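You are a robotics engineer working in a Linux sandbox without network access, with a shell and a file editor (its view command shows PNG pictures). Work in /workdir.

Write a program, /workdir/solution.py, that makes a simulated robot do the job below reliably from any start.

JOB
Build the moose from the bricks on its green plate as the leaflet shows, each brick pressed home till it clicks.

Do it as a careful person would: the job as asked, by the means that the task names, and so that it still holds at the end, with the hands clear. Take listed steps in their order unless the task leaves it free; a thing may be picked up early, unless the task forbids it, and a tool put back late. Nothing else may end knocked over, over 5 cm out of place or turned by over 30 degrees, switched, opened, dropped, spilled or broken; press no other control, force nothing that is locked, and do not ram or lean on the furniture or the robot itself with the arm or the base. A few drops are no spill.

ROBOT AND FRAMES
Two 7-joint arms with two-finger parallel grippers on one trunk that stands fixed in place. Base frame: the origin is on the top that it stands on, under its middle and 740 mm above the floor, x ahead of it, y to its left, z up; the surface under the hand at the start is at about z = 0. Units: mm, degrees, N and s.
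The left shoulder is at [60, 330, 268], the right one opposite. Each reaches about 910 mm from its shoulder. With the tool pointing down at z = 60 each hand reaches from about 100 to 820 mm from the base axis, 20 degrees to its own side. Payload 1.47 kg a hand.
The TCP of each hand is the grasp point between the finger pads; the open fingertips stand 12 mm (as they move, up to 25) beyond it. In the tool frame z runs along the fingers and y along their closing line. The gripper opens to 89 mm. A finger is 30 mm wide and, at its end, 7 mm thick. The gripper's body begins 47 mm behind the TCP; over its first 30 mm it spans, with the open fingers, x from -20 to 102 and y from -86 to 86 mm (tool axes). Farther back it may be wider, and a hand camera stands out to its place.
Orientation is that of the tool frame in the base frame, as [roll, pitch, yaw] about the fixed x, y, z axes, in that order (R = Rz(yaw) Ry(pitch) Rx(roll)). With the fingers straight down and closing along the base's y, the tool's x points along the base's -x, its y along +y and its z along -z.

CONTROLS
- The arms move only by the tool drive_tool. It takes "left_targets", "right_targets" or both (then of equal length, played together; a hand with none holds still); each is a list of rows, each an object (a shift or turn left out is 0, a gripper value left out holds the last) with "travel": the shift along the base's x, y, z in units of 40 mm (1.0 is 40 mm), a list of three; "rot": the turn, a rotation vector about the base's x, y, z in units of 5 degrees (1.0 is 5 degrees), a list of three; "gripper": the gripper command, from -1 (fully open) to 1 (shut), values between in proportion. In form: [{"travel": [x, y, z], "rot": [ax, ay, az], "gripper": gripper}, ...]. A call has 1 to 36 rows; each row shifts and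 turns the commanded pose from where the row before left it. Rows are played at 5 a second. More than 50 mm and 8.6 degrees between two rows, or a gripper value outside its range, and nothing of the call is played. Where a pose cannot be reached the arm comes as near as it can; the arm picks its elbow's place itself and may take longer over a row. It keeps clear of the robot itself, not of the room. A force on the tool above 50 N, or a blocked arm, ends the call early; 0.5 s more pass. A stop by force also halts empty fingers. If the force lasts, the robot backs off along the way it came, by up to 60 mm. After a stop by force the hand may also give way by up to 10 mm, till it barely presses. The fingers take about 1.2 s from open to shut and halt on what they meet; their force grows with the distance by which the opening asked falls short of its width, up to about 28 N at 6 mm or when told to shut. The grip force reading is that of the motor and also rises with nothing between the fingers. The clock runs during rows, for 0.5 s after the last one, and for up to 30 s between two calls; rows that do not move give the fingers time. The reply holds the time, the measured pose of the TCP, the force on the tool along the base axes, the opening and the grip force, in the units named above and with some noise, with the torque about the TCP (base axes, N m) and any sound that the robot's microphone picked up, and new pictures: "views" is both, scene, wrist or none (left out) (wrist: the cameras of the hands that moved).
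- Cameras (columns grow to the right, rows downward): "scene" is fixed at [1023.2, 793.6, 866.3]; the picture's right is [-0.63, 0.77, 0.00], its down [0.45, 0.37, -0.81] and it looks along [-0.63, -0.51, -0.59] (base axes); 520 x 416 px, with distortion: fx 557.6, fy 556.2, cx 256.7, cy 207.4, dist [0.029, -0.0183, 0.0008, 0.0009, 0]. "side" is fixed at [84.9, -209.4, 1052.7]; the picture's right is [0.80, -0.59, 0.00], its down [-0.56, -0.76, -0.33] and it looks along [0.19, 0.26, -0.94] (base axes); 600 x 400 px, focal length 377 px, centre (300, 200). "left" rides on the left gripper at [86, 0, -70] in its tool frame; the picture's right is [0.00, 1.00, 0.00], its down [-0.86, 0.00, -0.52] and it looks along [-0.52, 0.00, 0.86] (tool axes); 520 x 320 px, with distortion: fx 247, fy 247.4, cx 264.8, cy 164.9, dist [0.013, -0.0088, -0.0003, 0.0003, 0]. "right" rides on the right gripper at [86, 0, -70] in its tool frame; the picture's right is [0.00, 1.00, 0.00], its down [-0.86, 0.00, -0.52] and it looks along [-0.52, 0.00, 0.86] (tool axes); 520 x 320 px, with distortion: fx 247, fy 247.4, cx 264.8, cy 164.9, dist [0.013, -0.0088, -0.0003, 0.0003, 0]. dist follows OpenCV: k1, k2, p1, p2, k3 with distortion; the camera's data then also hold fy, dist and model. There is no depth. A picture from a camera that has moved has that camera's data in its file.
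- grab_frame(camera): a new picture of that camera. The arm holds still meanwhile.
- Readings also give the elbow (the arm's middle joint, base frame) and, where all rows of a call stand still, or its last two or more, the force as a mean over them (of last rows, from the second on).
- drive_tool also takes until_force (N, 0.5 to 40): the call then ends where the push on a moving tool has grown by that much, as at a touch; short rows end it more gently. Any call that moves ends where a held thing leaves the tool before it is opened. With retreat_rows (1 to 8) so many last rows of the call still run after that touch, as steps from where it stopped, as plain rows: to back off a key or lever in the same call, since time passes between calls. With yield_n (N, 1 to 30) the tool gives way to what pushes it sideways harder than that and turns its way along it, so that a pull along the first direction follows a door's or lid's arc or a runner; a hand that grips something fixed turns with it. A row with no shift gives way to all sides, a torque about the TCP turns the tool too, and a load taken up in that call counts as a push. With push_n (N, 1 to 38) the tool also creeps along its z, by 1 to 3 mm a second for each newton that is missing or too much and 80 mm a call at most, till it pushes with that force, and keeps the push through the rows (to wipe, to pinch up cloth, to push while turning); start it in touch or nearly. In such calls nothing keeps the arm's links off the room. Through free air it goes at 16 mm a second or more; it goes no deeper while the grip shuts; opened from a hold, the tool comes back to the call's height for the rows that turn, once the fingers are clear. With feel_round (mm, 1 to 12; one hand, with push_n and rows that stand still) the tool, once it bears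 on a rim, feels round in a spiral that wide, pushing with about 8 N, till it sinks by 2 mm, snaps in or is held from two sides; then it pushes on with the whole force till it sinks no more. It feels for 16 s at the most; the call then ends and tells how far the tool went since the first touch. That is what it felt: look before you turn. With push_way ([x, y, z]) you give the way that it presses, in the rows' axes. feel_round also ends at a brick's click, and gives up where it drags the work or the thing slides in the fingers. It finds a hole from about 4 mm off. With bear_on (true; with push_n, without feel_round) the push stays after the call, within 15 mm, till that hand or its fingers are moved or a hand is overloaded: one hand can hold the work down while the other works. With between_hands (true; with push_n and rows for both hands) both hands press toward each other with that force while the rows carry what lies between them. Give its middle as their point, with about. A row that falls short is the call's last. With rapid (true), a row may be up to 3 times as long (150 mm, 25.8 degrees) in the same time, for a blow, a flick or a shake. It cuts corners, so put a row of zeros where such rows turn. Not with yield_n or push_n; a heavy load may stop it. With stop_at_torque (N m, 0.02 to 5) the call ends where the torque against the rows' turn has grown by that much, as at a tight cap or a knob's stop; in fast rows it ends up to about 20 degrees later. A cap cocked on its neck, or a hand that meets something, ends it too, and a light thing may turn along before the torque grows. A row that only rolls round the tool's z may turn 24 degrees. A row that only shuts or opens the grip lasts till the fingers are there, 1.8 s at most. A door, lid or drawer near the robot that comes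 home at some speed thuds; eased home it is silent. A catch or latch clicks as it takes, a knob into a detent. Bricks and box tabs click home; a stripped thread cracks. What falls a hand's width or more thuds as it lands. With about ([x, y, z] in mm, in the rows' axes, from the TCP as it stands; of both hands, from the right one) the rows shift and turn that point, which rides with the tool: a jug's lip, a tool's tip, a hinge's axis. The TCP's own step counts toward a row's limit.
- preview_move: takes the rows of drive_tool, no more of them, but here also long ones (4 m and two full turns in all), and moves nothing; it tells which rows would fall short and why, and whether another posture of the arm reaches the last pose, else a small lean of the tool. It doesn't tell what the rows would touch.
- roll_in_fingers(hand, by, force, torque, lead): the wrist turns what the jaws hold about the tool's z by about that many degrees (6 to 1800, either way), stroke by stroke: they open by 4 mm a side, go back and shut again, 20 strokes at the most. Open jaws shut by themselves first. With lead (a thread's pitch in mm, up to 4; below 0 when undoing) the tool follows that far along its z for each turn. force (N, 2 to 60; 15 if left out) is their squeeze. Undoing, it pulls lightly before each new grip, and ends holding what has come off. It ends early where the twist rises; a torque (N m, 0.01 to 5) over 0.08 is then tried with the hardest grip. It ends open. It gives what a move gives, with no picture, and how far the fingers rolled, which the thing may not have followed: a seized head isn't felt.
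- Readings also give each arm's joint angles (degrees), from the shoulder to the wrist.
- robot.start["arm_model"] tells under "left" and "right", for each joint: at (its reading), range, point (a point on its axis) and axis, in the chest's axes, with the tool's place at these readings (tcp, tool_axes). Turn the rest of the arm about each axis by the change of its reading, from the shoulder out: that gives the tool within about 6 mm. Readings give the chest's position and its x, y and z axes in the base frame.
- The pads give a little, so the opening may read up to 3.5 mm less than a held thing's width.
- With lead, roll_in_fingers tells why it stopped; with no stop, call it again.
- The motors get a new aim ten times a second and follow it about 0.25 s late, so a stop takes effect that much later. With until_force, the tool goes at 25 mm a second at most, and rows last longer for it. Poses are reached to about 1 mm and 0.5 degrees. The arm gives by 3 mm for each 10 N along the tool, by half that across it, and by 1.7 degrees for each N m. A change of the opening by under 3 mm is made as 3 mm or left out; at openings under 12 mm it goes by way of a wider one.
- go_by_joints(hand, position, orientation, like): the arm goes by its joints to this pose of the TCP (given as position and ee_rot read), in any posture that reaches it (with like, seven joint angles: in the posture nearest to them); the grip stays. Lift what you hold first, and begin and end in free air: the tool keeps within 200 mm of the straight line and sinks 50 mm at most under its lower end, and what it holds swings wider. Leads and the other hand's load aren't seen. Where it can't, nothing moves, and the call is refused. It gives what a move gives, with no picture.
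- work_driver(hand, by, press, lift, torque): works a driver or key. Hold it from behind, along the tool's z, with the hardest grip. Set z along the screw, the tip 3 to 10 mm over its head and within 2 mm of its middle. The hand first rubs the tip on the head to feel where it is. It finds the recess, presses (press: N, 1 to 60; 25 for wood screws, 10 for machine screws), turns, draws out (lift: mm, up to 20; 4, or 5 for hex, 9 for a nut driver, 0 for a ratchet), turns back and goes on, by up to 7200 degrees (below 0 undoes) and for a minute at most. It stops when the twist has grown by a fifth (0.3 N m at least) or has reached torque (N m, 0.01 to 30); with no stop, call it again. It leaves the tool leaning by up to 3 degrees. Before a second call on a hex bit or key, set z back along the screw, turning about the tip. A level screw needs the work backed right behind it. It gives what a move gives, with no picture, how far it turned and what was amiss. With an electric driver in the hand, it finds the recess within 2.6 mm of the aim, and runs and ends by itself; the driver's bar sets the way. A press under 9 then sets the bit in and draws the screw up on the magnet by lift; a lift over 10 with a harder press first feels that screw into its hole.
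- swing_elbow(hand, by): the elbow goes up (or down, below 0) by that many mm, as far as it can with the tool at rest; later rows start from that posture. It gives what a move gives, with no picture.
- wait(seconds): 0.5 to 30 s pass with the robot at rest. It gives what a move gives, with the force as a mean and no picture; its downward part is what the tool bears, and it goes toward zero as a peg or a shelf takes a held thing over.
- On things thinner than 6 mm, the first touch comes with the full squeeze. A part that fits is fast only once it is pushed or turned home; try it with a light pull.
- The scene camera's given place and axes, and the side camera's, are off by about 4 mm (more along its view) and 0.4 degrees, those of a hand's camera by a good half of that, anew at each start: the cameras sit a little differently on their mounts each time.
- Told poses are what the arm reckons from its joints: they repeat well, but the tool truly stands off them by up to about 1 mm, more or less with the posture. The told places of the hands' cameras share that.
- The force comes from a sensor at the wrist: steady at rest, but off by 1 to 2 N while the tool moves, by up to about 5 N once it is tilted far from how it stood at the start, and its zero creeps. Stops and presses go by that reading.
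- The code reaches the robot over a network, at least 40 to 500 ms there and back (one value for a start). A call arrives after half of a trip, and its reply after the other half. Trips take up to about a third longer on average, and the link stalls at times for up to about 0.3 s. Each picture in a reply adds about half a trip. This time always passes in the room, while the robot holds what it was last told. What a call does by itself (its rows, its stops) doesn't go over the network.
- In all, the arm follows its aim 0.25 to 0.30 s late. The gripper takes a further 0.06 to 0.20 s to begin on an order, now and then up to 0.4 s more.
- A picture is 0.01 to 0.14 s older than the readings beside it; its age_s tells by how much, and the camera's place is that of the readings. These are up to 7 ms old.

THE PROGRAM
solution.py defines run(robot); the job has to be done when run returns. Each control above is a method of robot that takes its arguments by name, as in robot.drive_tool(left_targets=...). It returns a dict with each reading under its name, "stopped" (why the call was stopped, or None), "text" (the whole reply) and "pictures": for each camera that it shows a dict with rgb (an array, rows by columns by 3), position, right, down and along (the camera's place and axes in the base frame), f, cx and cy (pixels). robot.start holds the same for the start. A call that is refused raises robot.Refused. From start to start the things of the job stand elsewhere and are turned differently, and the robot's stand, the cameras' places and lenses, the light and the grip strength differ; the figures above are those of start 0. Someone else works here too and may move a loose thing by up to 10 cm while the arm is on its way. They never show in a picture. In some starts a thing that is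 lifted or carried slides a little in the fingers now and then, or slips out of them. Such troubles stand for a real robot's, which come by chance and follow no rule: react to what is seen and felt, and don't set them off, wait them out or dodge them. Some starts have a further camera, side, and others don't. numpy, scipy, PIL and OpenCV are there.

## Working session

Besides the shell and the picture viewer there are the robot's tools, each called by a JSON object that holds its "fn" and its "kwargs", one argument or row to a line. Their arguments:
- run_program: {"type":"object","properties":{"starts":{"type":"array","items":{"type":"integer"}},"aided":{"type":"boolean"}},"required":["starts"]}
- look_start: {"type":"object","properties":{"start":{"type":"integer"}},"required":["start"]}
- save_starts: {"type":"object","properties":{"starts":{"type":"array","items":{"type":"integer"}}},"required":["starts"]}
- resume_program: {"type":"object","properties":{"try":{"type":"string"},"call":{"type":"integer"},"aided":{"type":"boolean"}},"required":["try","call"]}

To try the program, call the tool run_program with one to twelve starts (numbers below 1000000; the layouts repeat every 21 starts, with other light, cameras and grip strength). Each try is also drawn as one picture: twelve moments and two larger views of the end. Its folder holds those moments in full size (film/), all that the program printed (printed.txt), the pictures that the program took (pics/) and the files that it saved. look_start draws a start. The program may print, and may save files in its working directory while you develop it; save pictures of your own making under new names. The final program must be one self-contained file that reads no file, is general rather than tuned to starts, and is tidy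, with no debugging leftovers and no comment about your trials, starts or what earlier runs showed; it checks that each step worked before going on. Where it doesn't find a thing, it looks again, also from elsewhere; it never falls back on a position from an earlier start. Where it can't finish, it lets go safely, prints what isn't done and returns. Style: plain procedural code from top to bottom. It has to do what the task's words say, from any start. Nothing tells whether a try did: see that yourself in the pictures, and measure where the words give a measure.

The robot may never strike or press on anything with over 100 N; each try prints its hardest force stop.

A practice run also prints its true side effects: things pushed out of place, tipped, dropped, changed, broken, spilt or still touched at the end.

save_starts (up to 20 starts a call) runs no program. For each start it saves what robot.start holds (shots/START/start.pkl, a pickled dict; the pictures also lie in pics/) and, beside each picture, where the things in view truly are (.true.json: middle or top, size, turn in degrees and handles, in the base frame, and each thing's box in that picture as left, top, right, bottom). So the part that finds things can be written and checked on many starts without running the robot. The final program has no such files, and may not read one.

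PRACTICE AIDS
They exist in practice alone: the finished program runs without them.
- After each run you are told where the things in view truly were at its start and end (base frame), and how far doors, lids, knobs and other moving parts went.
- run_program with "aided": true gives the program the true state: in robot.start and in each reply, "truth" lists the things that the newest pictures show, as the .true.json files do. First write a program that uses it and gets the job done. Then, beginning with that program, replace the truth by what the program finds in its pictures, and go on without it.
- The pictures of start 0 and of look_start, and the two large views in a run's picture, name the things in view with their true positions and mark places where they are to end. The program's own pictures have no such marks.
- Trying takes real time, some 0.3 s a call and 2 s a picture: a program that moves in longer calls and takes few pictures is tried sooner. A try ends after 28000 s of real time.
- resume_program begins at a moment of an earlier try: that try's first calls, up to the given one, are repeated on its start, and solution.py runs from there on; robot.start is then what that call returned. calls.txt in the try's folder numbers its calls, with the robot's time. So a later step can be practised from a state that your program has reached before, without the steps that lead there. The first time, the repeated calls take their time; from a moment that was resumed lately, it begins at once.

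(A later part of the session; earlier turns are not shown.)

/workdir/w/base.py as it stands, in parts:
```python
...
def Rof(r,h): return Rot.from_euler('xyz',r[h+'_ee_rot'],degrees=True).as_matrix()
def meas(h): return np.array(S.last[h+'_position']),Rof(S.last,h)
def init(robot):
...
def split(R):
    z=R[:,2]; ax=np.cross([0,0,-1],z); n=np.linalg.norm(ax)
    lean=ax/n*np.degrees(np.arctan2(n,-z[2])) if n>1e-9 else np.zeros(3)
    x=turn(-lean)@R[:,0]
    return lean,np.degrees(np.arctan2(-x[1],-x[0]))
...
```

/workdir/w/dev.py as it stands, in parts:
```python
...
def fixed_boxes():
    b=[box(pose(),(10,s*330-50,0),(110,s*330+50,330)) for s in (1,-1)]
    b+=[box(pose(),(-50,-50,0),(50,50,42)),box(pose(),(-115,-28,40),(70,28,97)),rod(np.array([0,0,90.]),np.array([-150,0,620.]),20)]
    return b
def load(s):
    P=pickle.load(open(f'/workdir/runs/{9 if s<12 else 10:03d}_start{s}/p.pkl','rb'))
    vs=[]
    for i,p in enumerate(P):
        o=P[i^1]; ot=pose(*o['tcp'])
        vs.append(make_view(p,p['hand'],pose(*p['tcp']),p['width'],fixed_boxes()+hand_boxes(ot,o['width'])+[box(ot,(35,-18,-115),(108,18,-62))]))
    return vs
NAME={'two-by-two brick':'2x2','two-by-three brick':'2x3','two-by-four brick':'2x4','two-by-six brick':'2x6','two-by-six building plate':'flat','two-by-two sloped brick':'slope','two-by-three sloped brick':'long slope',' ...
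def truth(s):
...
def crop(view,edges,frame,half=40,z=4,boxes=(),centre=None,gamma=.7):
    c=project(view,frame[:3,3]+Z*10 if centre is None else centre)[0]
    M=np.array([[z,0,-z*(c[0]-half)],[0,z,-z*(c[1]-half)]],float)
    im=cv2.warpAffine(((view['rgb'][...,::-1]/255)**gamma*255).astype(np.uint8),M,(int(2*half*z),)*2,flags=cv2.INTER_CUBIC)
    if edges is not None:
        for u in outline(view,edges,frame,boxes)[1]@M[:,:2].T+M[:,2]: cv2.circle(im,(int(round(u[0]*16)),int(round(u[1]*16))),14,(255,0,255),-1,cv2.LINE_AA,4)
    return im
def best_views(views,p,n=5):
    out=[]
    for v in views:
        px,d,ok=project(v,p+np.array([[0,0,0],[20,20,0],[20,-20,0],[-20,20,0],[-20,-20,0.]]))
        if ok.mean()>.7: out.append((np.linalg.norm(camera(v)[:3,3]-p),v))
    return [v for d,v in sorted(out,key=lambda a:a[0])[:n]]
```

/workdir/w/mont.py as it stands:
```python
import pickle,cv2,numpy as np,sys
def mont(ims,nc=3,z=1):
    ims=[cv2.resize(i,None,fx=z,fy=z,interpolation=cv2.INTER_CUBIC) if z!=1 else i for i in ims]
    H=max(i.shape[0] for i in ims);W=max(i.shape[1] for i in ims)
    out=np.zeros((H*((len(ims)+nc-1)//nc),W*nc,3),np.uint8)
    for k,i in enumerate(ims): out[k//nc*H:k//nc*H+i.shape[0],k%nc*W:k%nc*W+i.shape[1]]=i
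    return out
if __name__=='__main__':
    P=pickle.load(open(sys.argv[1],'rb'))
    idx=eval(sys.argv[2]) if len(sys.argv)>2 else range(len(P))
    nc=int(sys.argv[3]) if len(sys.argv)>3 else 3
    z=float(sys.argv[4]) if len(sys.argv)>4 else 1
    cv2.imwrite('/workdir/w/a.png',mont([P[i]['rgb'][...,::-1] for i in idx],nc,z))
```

View /workdir/w/a.png

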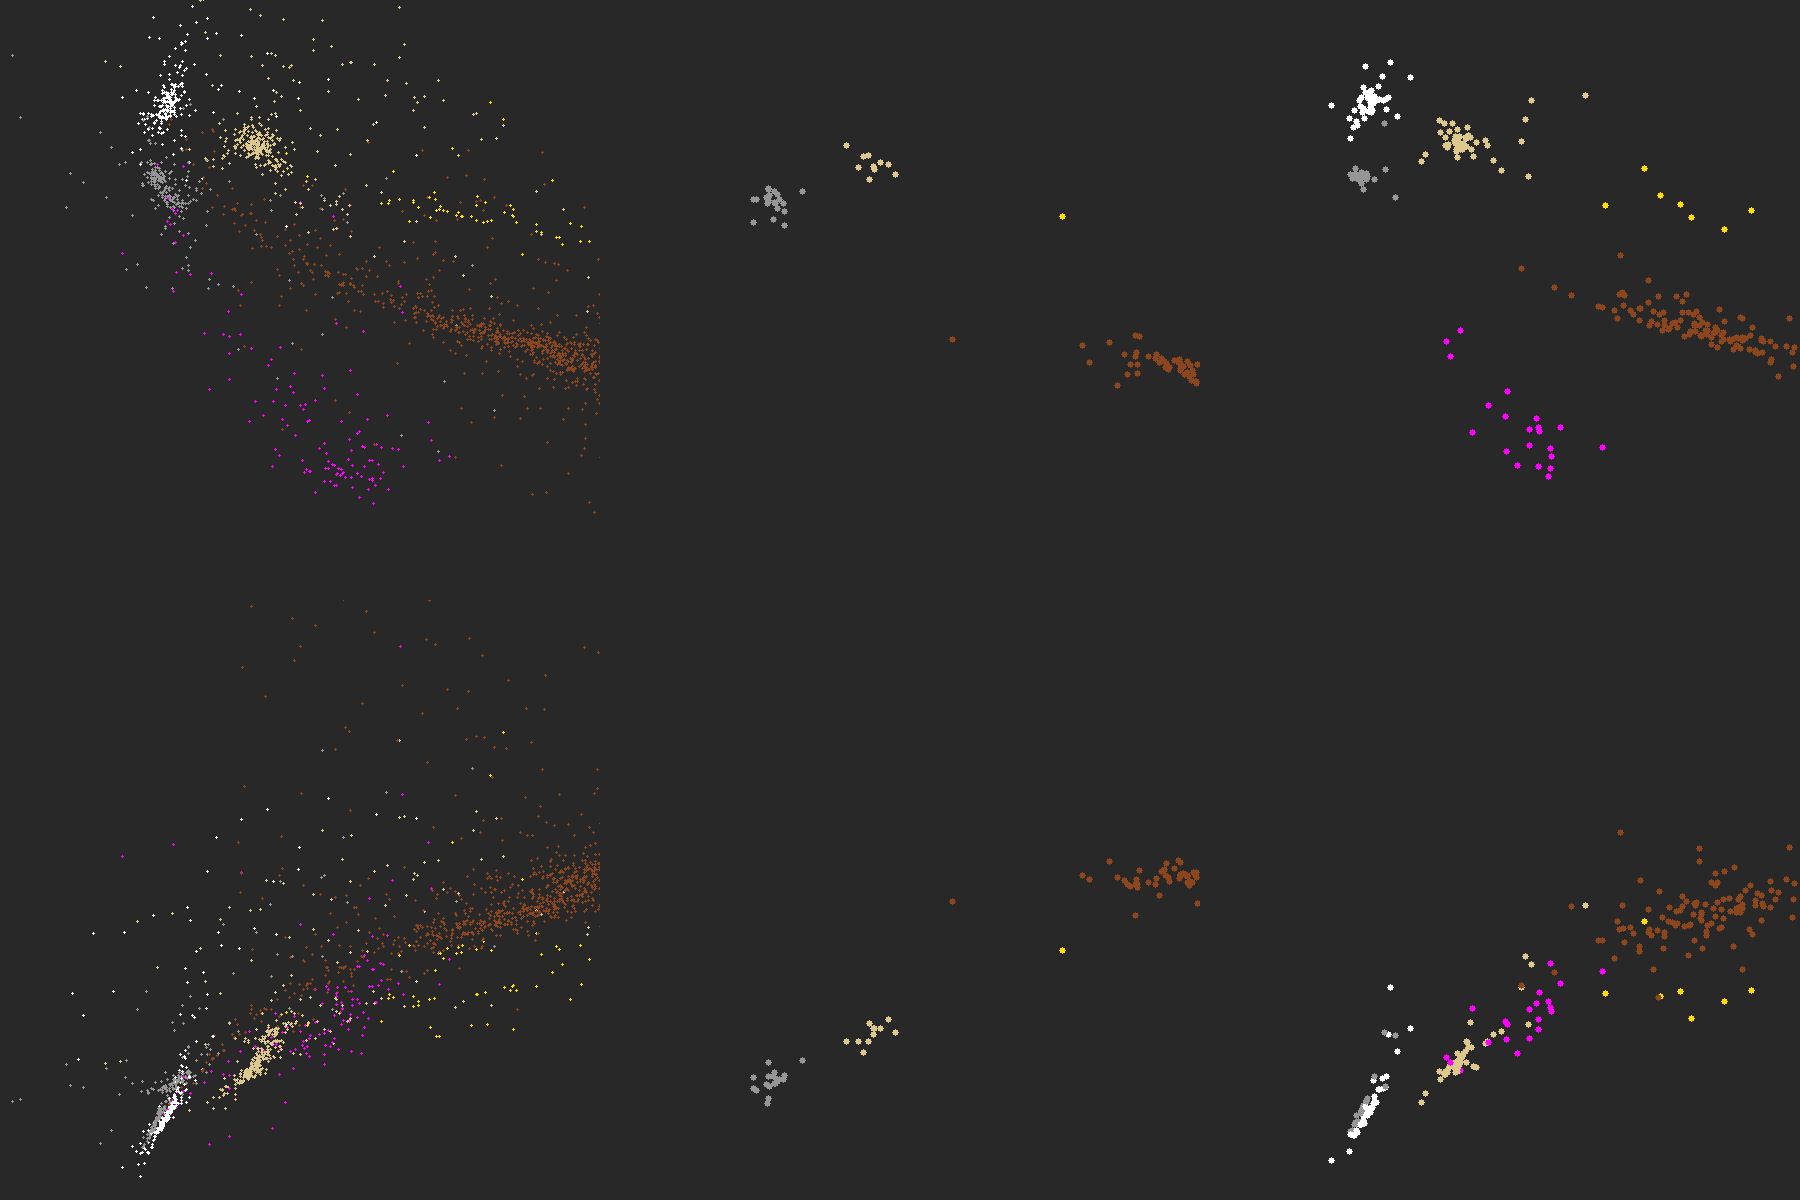

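```bash
cd /workdir/w; cat > vis.py <<'E'
import cv2
import numpy as np
from scipy import fft
from scipy.optimize import linear_sum_assignment
from scipy.spatial.transform import Rotation

# Sizes of the bricks and of the mat, in mm.
PITCH, HIGH, THIN, PLAY = 16.0, 19.2, 6.4, 0.1
STUD_HIGH, STUD_R, HOLE_R, LIP, WALL = 4.2, 4.75, 3.0, 3.5, 2.0
MAT = 9.0

# The leaflet in its order: colour, shape, middle in stud columns and rows of the plate, height above the plate, turn.
LEAFLET = [
    ('grey', '2x2', 1.5, 1.5, 0, 0), ('grey', '2x2', 5.5, 1.5, 0, 0), ('white', '2x2', 8.5, 4.5, 0, 0),
    ('brown', '2x2', 1.5, 1.5, HIGH, 0), ('brown', '2x2', 5.5, 1.5, HIGH, 0), ('white', '2x2', 8.5, 4.5, HIGH, 0),
    ('brown', '2x6', 3.5, 1.5, 2 * HIGH, 0), ('yellow', '2x2', 8.5, 4.5, 2 * HIGH, 0),
    ('brown', '2x3', 2, 1.5, 3 * HIGH, 0), ('brown', '2x4', 5.5, 1.5, 3 * HIGH, 0),
    ('brown', 'slope', 3.5, 1.5, 4 * HIGH, 180), ('brown', '2x4', 6.5, 1.5, 4 * HIGH, 0),
    ('brown', '2x2', 5.5, 1.5, 5 * HIGH, 0), ('black', 'long slope', 8, 1.5, 5 * HIGH, 0),
    ('beige', 'flat', 5.5, 1.5, 6 * HIGH, 90),
    ('beige', 'slope', 5.5, -0.5, 6 * HIGH + THIN, 90), ('beige', 'slope', 5.5, 3.5, 6 * HIGH + THIN, -90),
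    ('beige', 'round', 6, -1, 7 * HIGH + THIN, 0), ('beige', 'round', 6, 4, 7 * HIGH + THIN, 0),
]
COLOURS = {'grey': (148, 150, 138), 'white': (248, 253, 223), 'brown': (110, 68, 18), 'yellow': (241, 178, 30),
           'beige': (228, 205, 132), 'black': (40, 31, 16), 'mat': (120, 170, 150), 'wood': (238, 205, 130)}

X, Y, Z = np.eye(3)
SIDE = {'left': 1, 'right': -1}
AREA, CELL = ((-80, -760), (620, 760)), 4
OUTER, INNER, LIMB = 0, 1, 2

MOUNT = {hand: np.eye(4) for hand in SIDE}


# ---------------------------------------------------------------- geometry

def turn(vector):
    return Rotation.from_rotvec(vector, degrees=True).as_matrix()


def turn_of(matrix):
    return Rotation.from_matrix(matrix).as_rotvec(degrees=True)


def pose(place=(0, 0, 0), rotation=np.eye(3)):
    frame = np.eye(4)
    frame[:3, :3], frame[:3, 3] = rotation, place
    return frame


def inverse(frame):
    return pose(-frame[:3, 3] @ frame[:3, :3], frame[:3, :3].T)


def apply(frame, points):
    return points @ frame[:3, :3].T + frame[:3, 3]


def nudged(frame, step):
    return pose(frame[:3, 3] + step[:3], turn(step[3:]) @ frame[:3, :3])


def difference(frame, other):
    return np.r_[frame[:3, 3] - other[:3, 3], turn_of(frame[:3, :3] @ other[:3, :3].T)]


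def unit(vectors):
    return vectors / (np.linalg.norm(vectors, axis=-1, keepdims=True) + 1e-9)


def angle_between(first, second):
    return np.degrees(np.arccos(np.clip(unit(first) @ unit(second), -1, 1)))


def grid_points(low, high, step, z):
    xs, ys = np.meshgrid(np.arange(low[0], high[0], step), np.arange(low[1], high[1], step), indexing='ij')
    return np.dstack([xs, ys, np.full(xs.shape, z)]).astype(float)


def box(frame, low, high):
    low, high = np.array(low, float), np.array(high, float)
    return frame @ pose((low + high) / 2), (high - low) / 2


def rod(start, end, radius):
    axis = unit(end - start)
    across = unit(np.cross(axis, X if abs(axis[0]) < 0.9 else Y))
    frame = pose(start, np.c_[across, np.cross(axis, across), axis])
    return box(frame, (-radius, -radius, 0), (radius, radius, np.linalg.norm(end - start)))


def first_hit(eye, rays, boxes):
    """Where each ray first enters a box, in lengths of that ray."""
    nearest = np.full(len(rays), np.inf)
    for frame, half in boxes:
        origin = (eye - frame[:3, 3]) @ frame[:3, :3]
        slope = 1 / (frame[:3, :3].T @ rays.T + 1e-12)
        middle, spread = -origin[:, None] * slope, half[:, None] * np.abs(slope)
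        enter, leave = (middle - spread).max(0), (middle + spread).min(0)
        nearest = np.where((enter < leave) & (enter > 0), np.minimum(nearest, enter), nearest)
    return nearest


# ---------------------------------------------------------------- shapes
# An edge point is a row: place, direction, the normals of its two faces, its kind, its weight,
# the response that chance would give it, and whether it belongs to the body.

def line_edge(start, end, first, second, traits):
    count = max(1, round(np.linalg.norm(end - start) / 2.5))
    return [np.r_[start + (end - start) * (k + 0.5) / count, unit(end - start), first, second, traits] for k in range(count)]


def ring_edge(middle, radius, face, outward, traits):
    spokes = turn(np.outer(np.linspace(0, 360, round(2.5 * radius), endpoint=False), Z)) @ X
    return [np.r_[middle + radius * spoke, np.cross(Z, spoke), face, outward * spoke, traits] for spoke in spokes]


def barrel_edges(middle, radius, height):
    edges = []
    for angle in range(0, 360, 15):
        foot = middle + radius * turn(Z * angle) @ X
        edges += line_edge(foot, foot + Z * height, turn(Z * (angle - 7.5)) @ X, turn(Z * (angle + 7.5)) @ X, (LIMB, 1, 0, 1))
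    return edges


def make_shape(long, wide, height, sloped=False):
    """A piece with its origin in the middle of its underside; a slope falls toward x."""
    a, b = long * PITCH / 2 - PLAY, wide * PITCH / 2 - PLAY
    body, faint = (OUTER, 1, 0.03, 1), (OUTER, 0.7, 0.3, 1)
    edges = []
    if long == 1:
        edges += ring_edge(Z * height, a, Z, 1, body) + ring_edge(Z * 0, a, -Z, 1, body) + ring_edge(Z * 0, STUD_R, -Z, 0, body)
        edges += barrel_edges(Z * 0, a, height) + barrel_edges(Z * height, STUD_R, STUD_HIGH)
    else:
        far_end = [(a, LIP), (PITCH - a, height)] if sloped else [(a, height)]
        profile = np.array([(x, 0, z) for x, z in [(-a, 0), (a, 0), *far_end, (-a, height)]])
        following = np.roll(profile, -1, 0)
        normals = unit(np.cross(Y, profile - following)) * -1
        for k, corner in enumerate(profile):
            edges += line_edge(corner - b * Y, corner + b * Y, normals[k - 1], normals[k], faint if sloped and k in (2, 3) else body)
            for side in (-Y, Y):
                edges += line_edge(corner + b * side, following[k] + b * side, normals[k], side, body)
    for i in range(1 if sloped else long):
        for j in range(wide):
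            foot = np.array([(i - (long - 1) / 2) * PITCH, (j - (wide - 1) / 2) * PITCH, height])
            edges += ring_edge(foot + Z * STUD_HIGH, STUD_R, Z, 1, (OUTER, 0.3, 0.2, 0))
            edges += ring_edge(foot + Z * STUD_HIGH, HOLE_R, Z, 0, (OUTER, 0.7, 0.25, 0))
            edges += ring_edge(foot, STUD_R, Z, 1, (INNER, 0.5, 0.3, 0))
    return {'edges': np.array(edges), 'half': np.array([a, b, height / 2]), 'height': height, 'sloped': sloped, 'long': long,
            'radius': a if long == 1 else np.hypot(a, b), 'repeat': 360 if sloped else 0 if long == 1 else 90 if long == wide else 180}


SHAPES = {'2x2': make_shape(2, 2, HIGH), '2x3': make_shape(3, 2, HIGH), '2x4': make_shape(4, 2, HIGH), '2x6': make_shape(6, 2, HIGH),
          'flat': make_shape(6, 2, THIN), 'slope': make_shape(2, 2, HIGH, True), 'long slope': make_shape(3, 2, HIGH, True),
          'round': make_shape(1, 1, HIGH), 'plate': make_shape(10, 6, THIN)}


def corners(shape):
    a, b, h = shape['half']
    return np.array([(x, y, z) for x in (-a, a) for y in (-b, b) for z in (0, 2 * h)])


def middle_of(shape, frame):
    return apply(frame, Z * shape['height'] / 2)


def footprint(shape, frame, points):
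    """How far points lie outside a piece, seen from above."""
    hull = cv2.convexHull(apply(frame, corners(shape))[:, :2].astype(np.float32))[:, 0]
    sides = unit(np.roll(hull, -1, 0) - hull) @ [[0, -1], [1, 0]]
    return ((points[..., None, :2] - hull) * sides).sum(-1).max(-1)


def resting(shape, rotation, place, ground):
    points = corners(shape) @ rotation.T
    return pose(np.r_[place[:2] - points[:, :2].mean(0), ground - points[:, 2].min()], rotation)


def finger_reach(width):
    return np.interp(width, [0, 16, 32, 40, 50, 70, 89], [24.3, 25.3, 24.7, 24.0, 22.8, 18.6, 12.1])


def hand_boxes(tool, width):
    """The gripper as boxes: first the two fingers, then their links, the body and the camera."""
    tip, inner = finger_reach(width), width / 2
    sides = [tool, tool @ pose(rotation=turn(Z * 180))]
    boxes = [box(side, (-15, inner, tip - 30), (15, inner + 8, tip)) for side in sides]
    boxes += [box(side, (-15, inner, tip - 60), (15, inner + 16, tip - 25)) for side in sides]
    boxes += [box(side, (-18, inner, tip - 100), (18, inner + 42, tip - 55)) for side in sides]
    return boxes + [box(tool, (-24, -52, -80), (24, 52, -47)), box(tool, (-40, -52, -230), (40, 52, -80)),
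                    box(tool, (-58, -18, -115), (-30, 18, -72)), box(tool, (35, -22, -125), (108, 22, -58))]


STAND = [box(pose(), (10, side * 330 - 50, 0), (110, side * 330 + 50, 330)) for side in (1, -1)] + [
    box(pose(), (-46, -46, 0), (46, 46, 45)), box(pose(), (-115, -28, 40), (70, 28, 97)), rod(Z * 90, np.array([-150, 0, 620.0]), 20)]


# ---------------------------------------------------------------- pictures

def make_view(picture, hand, tool, width, blockers):
    """A hand camera's picture without distortion, with its edges and with what hides the room in it."""
    f, cx, cy = picture['f'], picture['cx'], picture['cy']
    size = picture['rgb'].shape[1::-1]
    lens = np.array([[f, 0, cx], [0, picture.get('fy', f), cy], [0, 0, 1]])
    maps = cv2.initUndistortRectifyMap(lens, np.array(picture.get('dist', np.zeros(5)), float), None,
                                       np.array([[f, 0, cx], [0, f, cy], [0, 0, 1]]), size, cv2.CV_32FC1)
    rgb = cv2.remap(picture['rgb'].astype(np.float32), *maps, cv2.INTER_CUBIC, borderMode=cv2.BORDER_REPLICATE).clip(0, 255)
    smooth, level = cv2.GaussianBlur(rgb, (0, 0), 0.6), cv2.GaussianBlur(rgb, (0, 0), 2.5) + 14
    gx, gy = (cv2.Scharr(smooth, -1, *way) / 32 / level for way in ((1, 0), (0, 1)))
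    tensor = np.dstack([(gx * gx).mean(2), (gx * gy).mean(2), (gy * gy).mean(2)])
    dimness = (level ** -2).mean(2)
    grain = np.percentile((tensor[..., 0] + tensor[..., 2]) / dimness, 20)
    tensor /= (0.022 ** 2 + 4 * grain * dimness)[..., None]
    field = np.dstack([tensor[..., 0] - tensor[..., 2], 2 * tensor[..., 1]]) / (tensor[..., :1] + tensor[..., 2:] + 1)
    axes = Rotation.from_matrix(np.c_[picture['right'], picture['down'], picture['along']]).as_matrix()
    rows, columns = np.mgrid[1:size[1]:2, 1:size[0]:2]
    rays = np.c_[(columns.ravel() - cx) / f, (rows.ravel() - cy) / f, np.ones(rows.size)] @ axes.T
    depth = first_hit(np.array(picture['position'], float), rays, hand_boxes(tool, width)[:6] + blockers).reshape(rows.shape)
    depth = cv2.resize(cv2.erode(depth.clip(0, 1e4).astype(np.float32), np.ones((5, 5))), size, interpolation=cv2.INTER_NEAREST)
    return {'hand': hand, 'tool': tool, 'told': pose(picture['position'], axes), 'f': f, 'centre': np.array([cx, cy]),
            'rgb': rgb, 'tensor': tensor, 'field': field, 'depth': depth}


def camera(view):
    return view['told'] @ MOUNT[view['hand']]


def project(view, points):
    """Pixels and depths of points, and whether the camera sees them."""
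    frame = camera(view)
    local = (points - frame[:3, 3]) @ frame[:3, :3]
    depth = np.maximum(local[..., 2], 1e-3)
    pixels = view['centre'] + view['f'] * local[..., :2] / depth[..., None]
    rows, columns = view['depth'].shape
    inside = (np.abs(pixels - [columns / 2, rows / 2]) < [columns / 2 - 4, rows / 2 - 4]).all(-1)
    at = np.where(inside[..., None], pixels, 0).astype(int)
    return pixels, depth, inside & (depth < view['depth'][at[..., 1], at[..., 0]])


def sample(image, pixels):
    grid = np.clip(pixels, -1e4, 1e4).astype(np.float32).reshape(len(pixels), -1, 2)
    return cv2.remap(image, grid, None, cv2.INTER_LINEAR, borderMode=cv2.BORDER_REPLICATE).reshape(pixels.shape[:-1] + image.shape[2:])


def best_views(views, place, most=5, radius=18):
    """The views that show a place nearest, most fully and in the best light."""
    ring = place + radius * np.array([[0, 0, 0], X, Y, -X, -Y])
    rated = []
    for k, view in enumerate(views):
        pixels, _, seen = project(view, ring)
        if seen.mean() > 0.5:
            light = min(sample(view['rgb'], pixels).mean() + 5, 50)
            rated.append((-seen.mean() ** 2 * light ** 0.5 / np.linalg.norm(camera(view)[:3, 3] - place), k))
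    return [views[k] for _, k in sorted(rated)[:most]]


# ---------------------------------------------------------------- fitting shapes to pictures

def facing(edges, eye):
    """Which edge points show from an eye, and which of them lie on the outline."""
    sight = eye[..., None, :] - edges[:, :3]
    first, second = (sight * edges[:, 6:9]).sum(-1) > 0, (sight * edges[:, 9:12]).sum(-1) > 0
    return np.choose(edges[:, 12].astype(int), [first | second, first & second, first ^ second]), first ^ second


def outline(view, edges, frame, boxes=()):
    """The edge points that a view shows: places, pixels, normals, pixels per mm, weights and chance responses."""
    eye = camera(view)[:3, 3]
    shows, rim = facing(edges, apply(inverse(frame), eye))
    edges, rim = edges[shows], rim[shows]
    points = apply(frame, edges[:, :3])
    pixels, depth, seen = project(view, points)
    seen &= first_hit(eye, points - eye, boxes) > 0.999
    scale = view['f'] / depth
    along = (project(view, points + 0.5 * edges[:, 3:6] @ frame[:3, :3].T)[0] - pixels) * 2 / scale[:, None]
    weights = edges[:, 13] * np.linalg.norm(along, axis=1).clip(0, 1.2)
    chance = edges[:, 14] + 0.3 * rim * edges[:, 15]
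    return [values[seen] for values in (points, pixels, unit(along) @ [[0, 1], [-1, 0]], scale, weights, chance)]


def edge_strength(tensor, normals):
    nx, ny = normals[..., 0], normals[..., 1]
    return np.maximum(tensor[..., 0] * nx * nx + 2 * tensor[..., 1] * nx * ny + tensor[..., 2] * ny * ny, 0)


def evidence(views, edges, frame, boxes=()):
    """By how much the views' edges agree with a pose beyond chance: as a sum for each view, and as a mean."""
    total, weight = 0, 1e-6
    for view in views:
        _, pixels, normals, _, weights, chance = outline(view, edges, frame, boxes)
        if len(pixels):
            tensor = sample(view['tensor'], pixels)
            energy = tensor[:, 0] + tensor[:, 2]
            total += ((2 * edge_strength(tensor, normals) - energy) / (energy + 1) - chance) @ weights
            weight += weights.sum()
    return total / max(len(views), 1), total / weight


def edge_equations(view, edges, frame, reach, boxes=()):
    """For each edge point: how a twist moves it across itself, how far off the picture's edge lies, and a weight."""
    points, pixels, normals, scale, weights, _ = outline(view, edges, frame, boxes)
    if len(points) < 10:
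        return np.zeros((0, 6)), np.zeros(0), np.zeros(0)
    window = np.maximum(reach * scale, 1.0)
    steps = np.arange(-int(2 * window.max()) - 1, int(2 * window.max()) + 1.1)
    tensor = sample(view['tensor'], pixels[:, None] + steps[:, None] * normals[:, None])
    across, energy = edge_strength(tensor, normals[:, None]), tensor[..., 0] + tensor[..., 2]
    quality = np.maximum(2 * across - energy, 0) / (energy + 2.5)
    size = np.sqrt(across)
    before, here, after = size[:, :-2], size[:, 1:-1], size[:, 2:]
    offset = steps[1:-1] + np.clip(0.5 * (after - before) / np.maximum(2 * here - before - after, 1e-6), -0.5, 0.5)
    merit = ((here >= before) & (here > after)) * quality[:, 1:-1] * np.exp(-0.5 * (offset / window[:, None]) ** 2)
    best = np.arange(len(points)), merit.argmax(1)
    push = np.c_[normals, -((pixels - view['centre']) * normals).sum(1) / view['f']] @ camera(view)[:3, :3].T * scale[:, None]
    return np.c_[push, np.cross(points, push)], offset[best], weights * merit[best] ** 2 / (merit.sum(1) + 1e-6)


def about(frame):
    """Turns a small motion about a frame's origin (mm, degrees) into a twist about the base's origin."""
    twist = np.eye(6)
    twist[:3, 3:] = np.cross(np.eye(3), frame[:3, 3])
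    twist[:, 3:] *= np.pi / 180
    return twist


def refine(views, edges, start, freedom, reaches=(2.5, 2, 1.5, 1, 1, 0.7), boxes=lambda frame: (), axes=np.eye(3)):
    """Draw a pose onto the views' edges; freedom tells how far it may shift along and turn about the axes."""
    both = np.kron(np.eye(2), axes)
    frame, stiffness = start, both @ np.diag(1 / np.array(freedom, float) ** 2) @ both.T
    for reach in reaches:
        slopes, offsets, weights = map(np.concatenate, zip(*[edge_equations(view, edges, frame, reach, boxes(frame)) for view in views]))
        slopes = slopes @ about(frame)
        weighted = slopes.T * weights / 2
        frame = nudged(frame, np.linalg.solve(weighted @ slopes + stiffness, weighted @ offsets - stiffness @ difference(frame, start)))
    return frame


def search(views, shape, frames, shift, step=1.5):
    """The best of these poses of a shape when each may slide level by up to shift, with its score."""
    edges, frames = shape['edges'], np.array(frames)
    middle = middle_of(shape, frames[0]) + Z * 0.3 * shape['height']
    size = fft.next_fast_len(int(2 * (shape['radius'] + shift + 14) / step))
    low = middle[:2] - size * step / 2
    points = edges[:, :3] @ frames[:, :3, :3].transpose(0, 2, 1) + frames[:, None, :3, 3]
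    tangents = edges[:, 3:6] @ frames[:, :3, :3].transpose(0, 2, 1)
    spectrum, norm = 0, 1e-6
    for view in views:
        eye = camera(view)[:3, 3]
        pixels, depth, seen = project(view, grid_points(low, low + (size - 0.5) * step, step, middle[2]))
        scale = view['f'] / max(depth[size // 2, size // 2], 60)
        field = sample(cv2.GaussianBlur(view['field'], (0, 0), 0.6 * step * scale), pixels) * seen[..., None]
        along = (project(view, points + tangents * 0.5)[0] - project(view, points)[0]) @ [1, 1j] * 2 / scale
        weights = edges[:, 13] * np.abs(along).clip(0, 1.2) * facing(edges, ((eye - frames[:, :3, 3])[:, None] @ frames[:, :3, :3])[:, 0])[0]
        cast = eye + (points - eye) * ((middle[2] - eye[2]) / (points[..., 2:] - eye[2]))
        cells = np.rint((cast[..., :2] - low) / step).astype(int) % size
        templates = np.zeros((len(frames), size, size), np.complex64)
        np.add.at(templates, (np.arange(len(frames))[:, None], cells[..., 0], cells[..., 1]),
                  (-weights * np.exp(2j * np.angle(along))).astype(np.complex64))
        spectrum = spectrum + fft.fft2(templates, overwrite_x=True).conj() * fft.fft2(field[..., 0] + 1j * field[..., 1])
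        norm = norm + weights.sum(1)
    slides = np.arange(-int(shift / step), int(shift / step) + 1)
    scores = fft.ifft2(spectrum, overwrite_x=True).real[:, slides[:, None], slides] / np.sqrt(norm)[:, None, None]
    k, i, j = np.unravel_index(scores.argmax(), scores.shape)
    return scores[k, i, j], pose((slides[i] * step, slides[j] * step, 0)) @ frames[k]


def calibrate(views, frame):
    """Fit the mounts of both hand cameras and the plate's pose to views of the plate."""
    edges = SHAPES['plate']['edges']
    mounts = np.concatenate([difference(MOUNT[hand], pose()) for hand in SIDE])
    stiffness = np.r_[[1e-3] * 6, np.tile([1 / 5, 1 / 5, 1 / 16, 12, 12, 12], 2)]
    for reach in (7, 7, 5, 4, 3, 3, 2, 2, 1.5, 1, 1, 0.7):
        normal, pull = np.diag(stiffness), -stiffness * np.r_[np.zeros(6), mounts]
        for view in views:
            slopes, offsets, weights = edge_equations(view, edges[edges[:, 15] > 0] if reach > 2.5 else edges, frame, reach)
            eye, first = camera(view), 6 if view['hand'] == 'left' else 12
            full = np.zeros((len(slopes), 18))
            full[:, :6] = slopes @ about(frame)
            full[:, first:first + 6] = -slopes @ about(eye) @ np.kron(np.eye(2), eye[:3, :3])
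            weighted = full.T * weights * 20 / (weights.sum() + 20)
            normal, pull = normal + weighted @ full, pull + weighted @ offsets
        step = np.linalg.solve(normal, pull)
        frame, mounts = nudged(frame, step[:6]), mounts + step[6:]
        MOUNT.update(left=nudged(pose(), mounts[:6]), right=nudged(pose(), mounts[6:]))
    return frame


# ---------------------------------------------------------------- finding things

def chart(views, measure, z):
    """Each view's measure on the cells of the work area, and how well the view sees each cell."""
    points = grid_points(*AREA, CELL, z)
    values, weights = [], []
    for view in views:
        pixels, _, seen = project(view, points)
        values.append(sample(measure(view), pixels))
        weights.append((seen * (250 / np.linalg.norm(points - camera(view)[:3, 3], axis=-1)) ** 3).astype(np.float32))
    return np.array(values), np.array(weights)


def mosaic(views):
    colours, weights = chart(views, lambda view: cv2.GaussianBlur(view['rgb'], (0, 0), 1.2), MAT)
    weights = weights * (colours.mean(-1) + 5)
    return cv2.split((colours * weights[..., None]).sum(0) / (weights.sum(0)[..., None] + 0.1))


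def cornerness(view):
    tensor = view['tensor'] / (view['tensor'][..., :1] + view['tensor'][..., 2:] + 10)
    xx, xy, yy = cv2.split(cv2.GaussianBlur(tensor, (0, 0), 5))
    return xx + yy - np.hypot(xx - yy, 2 * xy)


def clutter(views):
    """How much the views agree that something with corners lies on each cell."""
    values, weights = chart(views, cornerness, 20)
    mean = np.exp((np.log(values + 0.02) * weights).sum(0) / (weights.sum(0) + 1e-6)) * (weights.sum(0) > 0.1)
    return cv2.GaussianBlur(mean, (0, 0), 1.5)


def peak(values):
    return np.r_[AREA[0] + CELL * np.array(np.unravel_index(values.argmax(), values.shape)), 0.0]


def find_mat(views):
    red, green, _ = mosaic(views)
    mask = cv2.morphologyEx((green > 1.08 * red).astype(np.uint8), cv2.MORPH_OPEN, np.ones((3, 3)))
    count, labels, stats, _ = cv2.connectedComponentsWithStats(mask)
    if count < 2:
        return None
    mask = labels == 1 + stats[1:, cv2.CC_STAT_AREA].argmax()
    mask &= (mask.sum(1) > 0.45 * mask.sum(1).max())[:, None] & (mask.sum(0) > 0.45 * mask.sum(0).max())
    middle, sides, angle = cv2.minAreaRect(np.argwhere(mask).astype(np.float32) * CELL)
    return pose(np.r_[np.add(middle, AREA[0]), 0], turn(Z * angle)), np.array(sides) / 2 - 1


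def off_mat(mat, points):
    """How far points lie outside the mat (below 0: inside)."""
    frame, half = mat
    return (np.abs(apply(inverse(frame), points)[..., :2]) - half).max(-1)


def find_plate(views):
    red, green, blue = mosaic(views)
    place = peak(cv2.blur((green - np.maximum(red, blue)).clip(0, None), (24, 24)))
    shape = SHAPES['plate']
    return search(best_views(views, place, 4, 60), shape, [resting(shape, turn(Z * yaw), place, MAT - 2) for yaw in range(0, 180, 3)], 50, 2.5)[1]


def stances(shape, place, mat):
    """The poses in which a piece may rest around a place, in groups of one tilt and height."""
    frame, half = mat
    radius, gap, local = shape['radius'], off_mat(mat, place), apply(inverse(frame), place)
    bases = [(np.eye(3), shape['repeat'])] + [(turn(Y * 90), 360)] * (shape['long'] == 1)
    groups = []
    for base, repeat in bases:
        spins = turn(np.outer(np.linspace(0, repeat, max(1, round(repeat * max(radius, 18) / 260)), endpoint=False), Z)) @ base
        for ground in [0.0] * int(gap > -10) + [MAT] * int(gap < radius):
            groups.append([resting(shape, spin, place, ground) for spin in spins])
        for axis in (0, 1):
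            if max(gap, abs(abs(local[axis]) - half[axis])) < radius + 10:
                hinge = np.cross(Z, frame[:3, axis] * np.sign(local[axis]))
                groups += [[resting(shape, turn(hinge * tilt) @ spin, place, 0) for spin in spins] for tilt in (11, 23)]
    return groups


def tint(views, shape, frame, mat):
    """A piece's colour in the light that the ground around it shows, as logarithms."""
    a, b, h = shape['half']
    if shape['sloped']:
        spots = [(x, y, np.interp(x, [PITCH - a, a], [HIGH, LIP])) for x in (20 - a, a - 6) for y in (-9, 0, 9)]
    elif shape['long'] == 1:
        spots = [(x, y, 2 * h) for x in (-4.4, 4.4) for y in (-4.4, 4.4)]
    else:
        spots = [(x, y, 2 * h) for x in np.arange(PITCH - a, a - 8, PITCH) for y in (-12, 0, 12)] + [(4 - a, 0, 2 * h), (a - 4, 0, 2 * h)]
    spots = apply(frame, np.array(spots))
    around = grid_points(frame[:2, 3] - a - 30, frame[:2, 3] + a + 30, 5, 0).reshape(-1, 3)
    gap, side = footprint(shape, frame, around), off_mat(mat, around)
    near = (gap > 6) & (gap < 18) & (np.abs(side) > 8)
    around, on_mat = around[near], side[near] < 0
    around[:, 2] = MAT * on_mat
    ground = np.log(np.where(on_mat[:, None], COLOURS['mat'], COLOURS['wood']))
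    values, weights = [], []
    for view in views:
        eye = camera(view)[:3, 3]
        pixels, _, seen = project(view, spots)
        beside, _, free = project(view, around)
        free &= first_hit(eye, around - eye, [box(frame, (-a - 2, -b - 2, 0), (a + 2, b + 2, 2 * h + 6))]) > 1
        if seen.sum() > 2 and free.sum() > 5:
            light = np.log(sample(view['rgb'], beside[free]) + 4) - ground[free]
            values.append(np.median(np.log(sample(view['rgb'], pixels[seen]) + 4), 0) - np.median(light, 0))
            weights.append(np.exp(2 * min(np.percentile(light.mean(1), 20), -0.3)))
    if not values:
        return None
    return np.percentile(values, 40, axis=0, weights=weights, method='inverted_cdf')


def colour_gap(shade, colour):
    if shade is None:
        return 0.5
    gap = shade - np.log(COLOURS[colour])
    return np.hypot(1.5 * gap[:2].mean(), 0.7 * (gap[0] - gap[2]))


def identify(views, place, mat, names):
    """What lies at a place: for each shape its best score and pose, and the colour."""
    views = best_views(views, place * [1, 1, 0] + Z * 18, 6)
    if not views:
        return None
    rough = [(*search(views[:4], SHAPES[name], group, SHAPES[name]['half'][0] + 6), name)
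             for name in names for group in stances(SHAPES[name], place, mat)]
    rough.sort(key=lambda item: -item[0])
    options = {}
    for k, (score, start, name) in enumerate(rough):
        if score < 0.45 * rough[0][0] or sum(other[2] == name for other in rough[:k]) >= 3:
            continue
        shape = SHAPES[name]
        level = abs(off_mat(mat, start[:3, 3])) > shape['radius'] + 5
        starts = [start] + [start @ pose(Z * HIGH, turn(Y * 180))] * int(name == 'round' and start[2, 2] < 0.5)
        for start in starts:
            frame = refine(views[:5], shape['edges'], start, [5, 5, 1, 0.3, 0.3, 10] if level else [5, 5, 3, 6, 6, 10], (2.5, 2, 1.5, 1, 1))
            score = evidence(views[:5], shape['edges'], frame)[0]
            if footprint(shape, frame, place) < 12 and score > options.get(name, (0,))[0]:
                options[name] = score, frame
    if not options:
        return None
    name = max(options, key=lambda key: options[key][0])
    return {'shape': name, 'score': options[name][0], 'pose': options[name][1], 'options': options,
            'tint': tint(views, SHAPES[name], options[name][1], mat)}


def overlap(first, second):
    def inside(one, other):
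        spots = np.array([(x, y, 1) for x in np.linspace(-0.85, 0.85, 7) for y in (-0.8, 0, 0.8)]) * SHAPES[one['shape']]['half']
        return (footprint(SHAPES[other['shape']], other['pose'], apply(one['pose'], spots)) < -2).any()
    return inside(first, second) or inside(second, first)


def find_things(views, mat, known, names, region, tries):
    """Things in a region of the chart that aren't among the known ones, the clearest first."""
    cells = grid_points(*AREA, CELL, 0)
    busy = clutter(views) * region
    for thing in known:
        busy[footprint(SHAPES[thing['shape']], thing['pose'], cells) < 14] = 0
    found = []
    for _ in range(tries):
        if busy.max() < 0.075:
            break
        place = peak(busy)
        busy[np.linalg.norm(cells - place, axis=-1) < 22] = 0
        thing = identify(views, place, mat, names)
        if thing and not any(overlap(thing, other) for other in known):
            found.append(thing)
            if thing['score'] > 12:
                busy[footprint(SHAPES[thing['shape']], thing['pose'], cells) < 16] = 0
    things = []
    for thing in sorted(found, key=lambda item: -item['score']):
        if not any(overlap(thing, other) for other in things):
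            things.append(thing)
    return things


def likeness(thing, colour, name):
    """How well a thing passes for a piece of the leaflet; below 0 it doesn't."""
    score = thing['options'].get(name, (0,))[0]
    clear = min(score / (0.28 * SHAPES[name]['radius'] + 8), 1)
    return 2 * score / thing['score'] - 1.6 + 1.5 * clear - min(colour_gap(thing['tint'], colour), 1.3)


def match_up(things, wanted):
    """For each wanted piece the thing that is taken for it, or None."""
    merit = np.array([[likeness(thing, *piece[:2]) for thing in things] + [0.0] * len(wanted) for piece in wanted])
    return [things[k] if k < len(things) else None for k in linear_sum_assignment(-merit)[1]]


def work_region(mat):
    cells = grid_points(*AREA, CELL, 0)
    far_edge = apply(mat[0], np.array([(x, y, 0) for x in (-1, 1) for y in (-1, 1)]) * np.r_[mat[1], 0])[:, 0].max()
    region = (cells[..., 0] > -45) & (cells[..., 0] < far_edge - 15) & (np.abs(cells[..., 1] - mat[0][1, 3]) < 520)
    for x, y, radius in ((60, 330, 78), (60, -330, 78), (0, 0, 62)):
        region &= np.hypot(cells[..., 0] - x, cells[..., 1] - y) > radius
    return region
E
python3 - <<'E'
s=open('dev.py').read()
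s=s.replace("fixed_boxes()+hand_boxes(ot,o['width'])+[box(ot,(35,-18,-115),(108,18,-62))]","STAND+hand_boxes(ot,o['width'])")
s=s[:s.index("def best_views")]
open('dev.py','w').write(s)
E
cat > t4.py <<'E'
from dev import *
import time
names=[n for n in SHAPES if n!='plate']
for s in map(int,sys.argv[1:]):
    t0=time.time(); MOUNT.update(left=np.eye(4),right=np.eye(4))
    vs=load(s); T=truth(s)
    f=find_plate(vs); f=calibrate([v for hd in SIDE for v in best_views([v for v in vs if v['hand']==hd],f[:3,3],6,60)],f)
    e=f[2,3]-9 if f[2,2]>np.cos(np.radians(2)) else apply(f,corners(SHAPES['plate']))[:,2].min()
    for k in SIDE: MOUNT[k]=MOUNT[k]@pose(e*np.array([0,-.514,.857]))
    f[2,3]-=e; mat=find_mat(vs)
    th=find_things(vs,mat,[dict(shape='plate',pose=f)],names,work_region(mat),40)
    M=match_up(th,LEAFLET); line=[]; L=[]
    for p,x in zip(LEAFLET,M):
        if x is None: line.append(f'MISSING {p[:2]}'); continue
        fr=x['options'][p[1]][1]; ce=apply(fr,Z*(SHAPES[p[1]]['height']+STUD_HIGH)/2); L.append((likeness(x,*p[:2]),p[:2],x['score'],colour_gap(x['tint'],p[0])))
        t=min(T,key=lambda t:np.linalg.norm(t['centre']-ce)); d=np.linalg.norm(t['centre']-ce); tilt=angle_between(fr[:3,2],Z)
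        if x['shape']!=p[1]: line.append(f"second {p[1]}/{x['shape']}")
        if p[0]=='beige' and p[1]!='flat':
            if d<20 or tilt>8 or x['score']<8: line.append(f"{p[1]}{np.round(ce).astype(int).tolist()} t{tilt:.0f} s{x['score']:.0f} {np.round(fr[:2,2],1)}")
        elif (t['colour'],t['shape'])!=p[:2] or d>3.5 or abs(tilt-t['tilt'])>4: line.append(f"BAD {p[:2]}/{t['colour']} {t['shape']} {np.round(ce-t['centre'],1)} tilt {tilt:.0f}/{t['tilt']}")
    rej=[x for x in th if not any(x is m for m in M)]
    print(s,'%.0fs'%(time.time()-t0),'low',[('%.1f %s %s s%.0f c%.1f'%(l,*p,sc,c)) for l,p,sc,c in sorted(L)[:2]],'rej',['%s %.0f l%.1f %s'%(x['shape'],x['score'],max(likeness(x,*p[:2]) for p in LEAFLET),np.round(x['pose'][:2,3])) for x in rej[:2]],'; '.join(line),flush=True)
    pickle.dump(dict(MOUNT=dict(MOUNT),mat=mat,plate=f,things=th,match=M),open(f'det{s}.pkl','wb'))
E
export OMP_NUM_THREADS=1 OPENBLAS_NUM_THREADS=1; python3 t4.py 0 2 4 6 8 10 12 14 16 18 20 > o0.txt & python3 t4.py 1 3 5 7 9 11 13 15 17 19 > o1.txt; wait; cat o0.txt o1.txt
```

```text
0 22s low ['1.0 yellow 2x2 s44 c0.9', '1.4 black long slope s52 c0.5'] rej ['flat 13 l1.2 [226. 497.]', 'slope 11 l1.2 [-60. 339.]'] 
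2 24s low ['0.6 beige round s2 c0.1', '1.3 yellow 2x2 s61 c0.6'] rej ['slope 15 l1.7 [ -61. -337.]', 'long slope 11 l0.9 [41. -4.]'] round[-54, 370, 8] t90 s2 [-0.4  0.9]
4 27s low ['0.9 beige round s6 c0.4', '1.2 yellow 2x2 s61 c0.7'] rej ['long slope 13 l1.1 [43. -8.]', 'slope 8 l0.9 [-61. 339.]'] slope[380, 475, 18] t12 s31 [-0.   0.2]; round[246, 480, 8] t90 s6 [0.1 1. ]
6 23s low ['1.4 black long slope s41 c0.5', '1.4 yellow 2x2 s56 c0.5'] rej ['long slope 11 l1.0 [42.  6.]', 'flat 9 l0.0 [ -59. -345.]'] BAD ('brown', '2x6')/brown 2x6 [ 1.   2.9 -3. ] tilt 9/6
8 20s low ['1.3 yellow 2x2 s52 c0.6', '1.6 brown slope s48 c0.3'] rej ['long slope 13 l1.2 [44. -2.]', 'slope 11 l1.4 [ -59. -336.]'] 
10 24s low ['1.3 yellow 2x2 s61 c0.6', '1.5 brown 2x2 s29 c0.4'] rej ['long slope 15 l1.3 [44. -1.]', '2x3 5 l-0.3 [ -57. -342.]'] second 2x2/slope
12 27s low ['0.6 brown 2x4 s79 c1.8', '1.4 brown slope s32 c0.5'] rej ['slope 15 l1.7 [-59. 333.]', 'flat 11 l-0.1 [42. 20.]'] BAD ('grey', '2x2')/grey 2x2 [-0.1  1.5 -3.9] tilt 15/15; BAD ('brown', '2x4')/brown 2x4 [-0.3  2.3 -3.7] tilt 0/0
14 26s low ['0.1 beige round s1 c0.3', '1.6 white 2x2 s58 c0.3'] rej ['slope 11 l1.2 [-59. 337.]', 'slope 10 l1.1 [ -59. -337.]'] round[-49, -448, 8] t90 s1 [0.1 1. ]
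16 30s low ['1.3 yellow 2x2 s46 c0.6', '1.4 brown slope s40 c0.5'] rej ['flat 8 l0.8 [ 137. -325.]', 'flat 7 l0.8 [423. 226.]'] BAD ('brown', '2x6')/brown 2x6 [-1.7 -1.   3.3] tilt 0/0; BAD ('brown', 'slope')/brown slope [0.1 0.1 4.2] tilt 0/0; slope[358, 226, 21] t23 s22 [-0.1  0.4]
18 29s low ['0.4 beige round s3 c0.5', '1.0 yellow 2x2 s66 c0.9'] rej ['2x4 37 l0.9 [103. -59.]', 'slope 11 l1.1 [ -61. -339.]'] MISSING ('brown', '2x2'); round[-37, 327, 12] t0 s3 [-0.  0.]
20 23s low ['1.5 brown 2x2 s33 c0.4', '1.5 yellow 2x2 s45 c0.4'] rej ['slope 12 l1.5 [ -59. -336.]', 'round 3 l0.9 [ -52. -458.]'] 
1 29s low ['0.9 brown 2x4 s37 c1.0', '1.3 brown slope s38 c0.6'] rej ['long slope 8 l0.6 [44.  6.]', '2x4 5 l-0.5 [ -74. -323.]'] round[126, 47, 8] t90 s12 [-1.  -0.1]
3 23s low ['0.2 beige round s23 c0.7', '0.9 yellow 2x2 s61 c1.0'] rej ['flat 18 l0.8 [42. 12.]', 'slope 14 l1.5 [ -62. -332.]'] BAD ('brown', '2x2')/brown 2x2 [-1.5  1.2  0.1] tilt 13/17; second round/long slope; round[-58, 358, 8] t90 s23 [ 0.6 -0.8]
5 19s low ['1.5 yellow 2x2 s70 c0.4', '1.6 brown 2x2 s71 c0.3'] rej ['slope 12 l1.2 [ -59. -342.]', 'long slope 11 l1.0 [43.  2.]'] 
7 21s low ['1.5 black long slope s41 c0.4', '1.5 brown 2x4 s45 c0.4'] rej ['long slope 14 l1.2 [43. -5.]', 'slope 9 l1.0 [-59. 336.]'] 
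9 24s low ['1.5 brown slope s56 c0.4', '1.6 black long slope s48 c0.3'] rej ['2x6 24 l0.6 [-69. 370.]', 'flat 19 l0.9 [ 49. 283.]'] 
11 25s low ['1.4 black long slope s46 c0.5', '1.5 beige slope s22 c0.4'] rej ['flat 12 l0.4 [ 197. -435.]', 'flat 11 l0.5 [134. 344.]'] slope[334, 424, 17] t22 s29 [-0.1  0.4]
13 22s low ['0.6 brown 2x3 s61 c0.1', '0.8 beige round s4 c0.2'] rej ['slope 13 l1.3 [ -58. -342.]', 'long slope 11 l1.0 [43. -1.]'] BAD ('brown', '2x6')/brown 2x3 [-14.2  17.6  -3.6] tilt 3/0; second 2x3/2x6; BAD ('brown', '2x3')/brown 2x6 [-23.   -3.9   2.1] tilt 0/0; round[-50, -455, 8] t90 s4 [-0.3 -0.9]
15 21s low ['0.3 beige round s0 c0.1', '1.4 black long slope s49 c0.5'] rej ['2x6 25 l0.6 [-73. 376.]', 'slope 11 l1.3 [ -60. -327.]'] round[-48, 414, 8] t90 s0 [-0.4  0.9]
17 25s low ['1.3 yellow 2x2 s73 c0.6', '1.3 black long slope s42 c0.6'] rej ['slope 14 l1.6 [-59. 326.]', 'flat 12 l0.5 [42.  5.]'] BAD ('brown', '2x4')/brown 2x4 [-0.6  0.7 -3.6] tilt 0/0
19 24s low ['1.2 brown 2x2 s61 c0.7', '1.5 black long slope s62 c0.4'] rej ['slope 11 l1.3 [ -59. -326.]', 'round 9 l1.2 [-53. 332.]'] 
```

```bash
cd /workdir/w; cat > t14.py <<'E'
from dev import *
names=[n for n in SHAPES if n!='plate']
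ims=[]
for s,p in [(2,(157,25)),(14,(87,210)),(18,(75,-29)),(18,(103,-59)),(3,(96,78)),(13,(334,370)),(13,(236,353)),(15,(143,103)),(4,(246,476))]:
    d=pickle.load(open(f'det{s}.pkl','rb')); MOUNT.update(d['MOUNT']); vs=load(s); p=np.r_[p,0.]
    c=clutter(vs); i=((p[:2]-AREA[0])/CELL).astype(int)
    t=identify(vs,p,d['mat'],names); bv=best_views(vs,p+Z*18)
    print(s,p,'busy %.3f'%c[i[0]-2:i[0]+3,i[1]-2:i[1]+3].max(),{k:(round(v[0]),round(evidence(bv,SHAPES[k]['edges'],v[1])[1],2)) for k,v in t['options'].items()},[(x['shape'],round(x['score'])) for x in d['things'] if footprint(SHAPES[x['shape']],x['pose'],p)<20])
    ims+=[crop(v,SHAPES[t['shape']]['edges'],t['pose'],60,2,centre=p) for v in bv[:4]]
cv2.imwrite('a.png',mont(ims,8))
E
python3 t14.py
```

```text
2 [157.  25.   0.] busy 0.222 {'2x6': (11, np.float64(0.04)), 'round': (13, np.float64(0.26))} []
14 [ 87. 210.   0.] busy 0.304 {'2x6': (23, np.float64(0.08)), 'round': (21, np.float64(0.4))} []
18 [ 75. -29.   0.] busy 0.312 {'2x4': (37, np.float64(0.17)), '2x6': (28, np.float64(0.11)), 'flat': (4, np.float64(0.02)), 'round': (17, np.float64(0.33)), 'long slope': (5, np.float64(0.04)), 'slope': (4, np.float64(0.05))} [('2x4', 37)]
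18 [103. -59.   0.] busy 0.269 {'2x2': (68, np.float64(0.5)), '2x3': (45, np.float64(0.26)), 'slope': (47, np.float64(0.41)), 'long slope': (36, np.float64(0.29)), '2x4': (39, np.float64(0.18)), '2x6': (29, np.float64(0.11)), 'flat': (3, np.float64(0.01))} [('2x4', 37)]
3 [96. 78.  0.] busy 0.267 {'round': (11, np.float64(0.2))} []
13 [334. 370.   0.] busy 0.270 {'2x6': (20, np.float64(0.07)), 'flat': (7, np.float64(0.02)), 'round': (15, np.float64(0.3)), '2x4': (7, np.float64(0.03)), 'long slope': (3, np.float64(0.03))} [('2x6', 20)]
13 [236. 353.   0.] busy 0.352 {'round': (14, np.float64(0.25))} [('round', 15)]
15 [143. 103.   0.] busy 0.224 {'round': (15, np.float64(0.3))} [('round', 15)]
4 [246. 476.   0.] busy 0.214 {'long slope': (3, np.float64(0.03)), 'round': (6, np.float64(0.13))} [('round', 6)]
```

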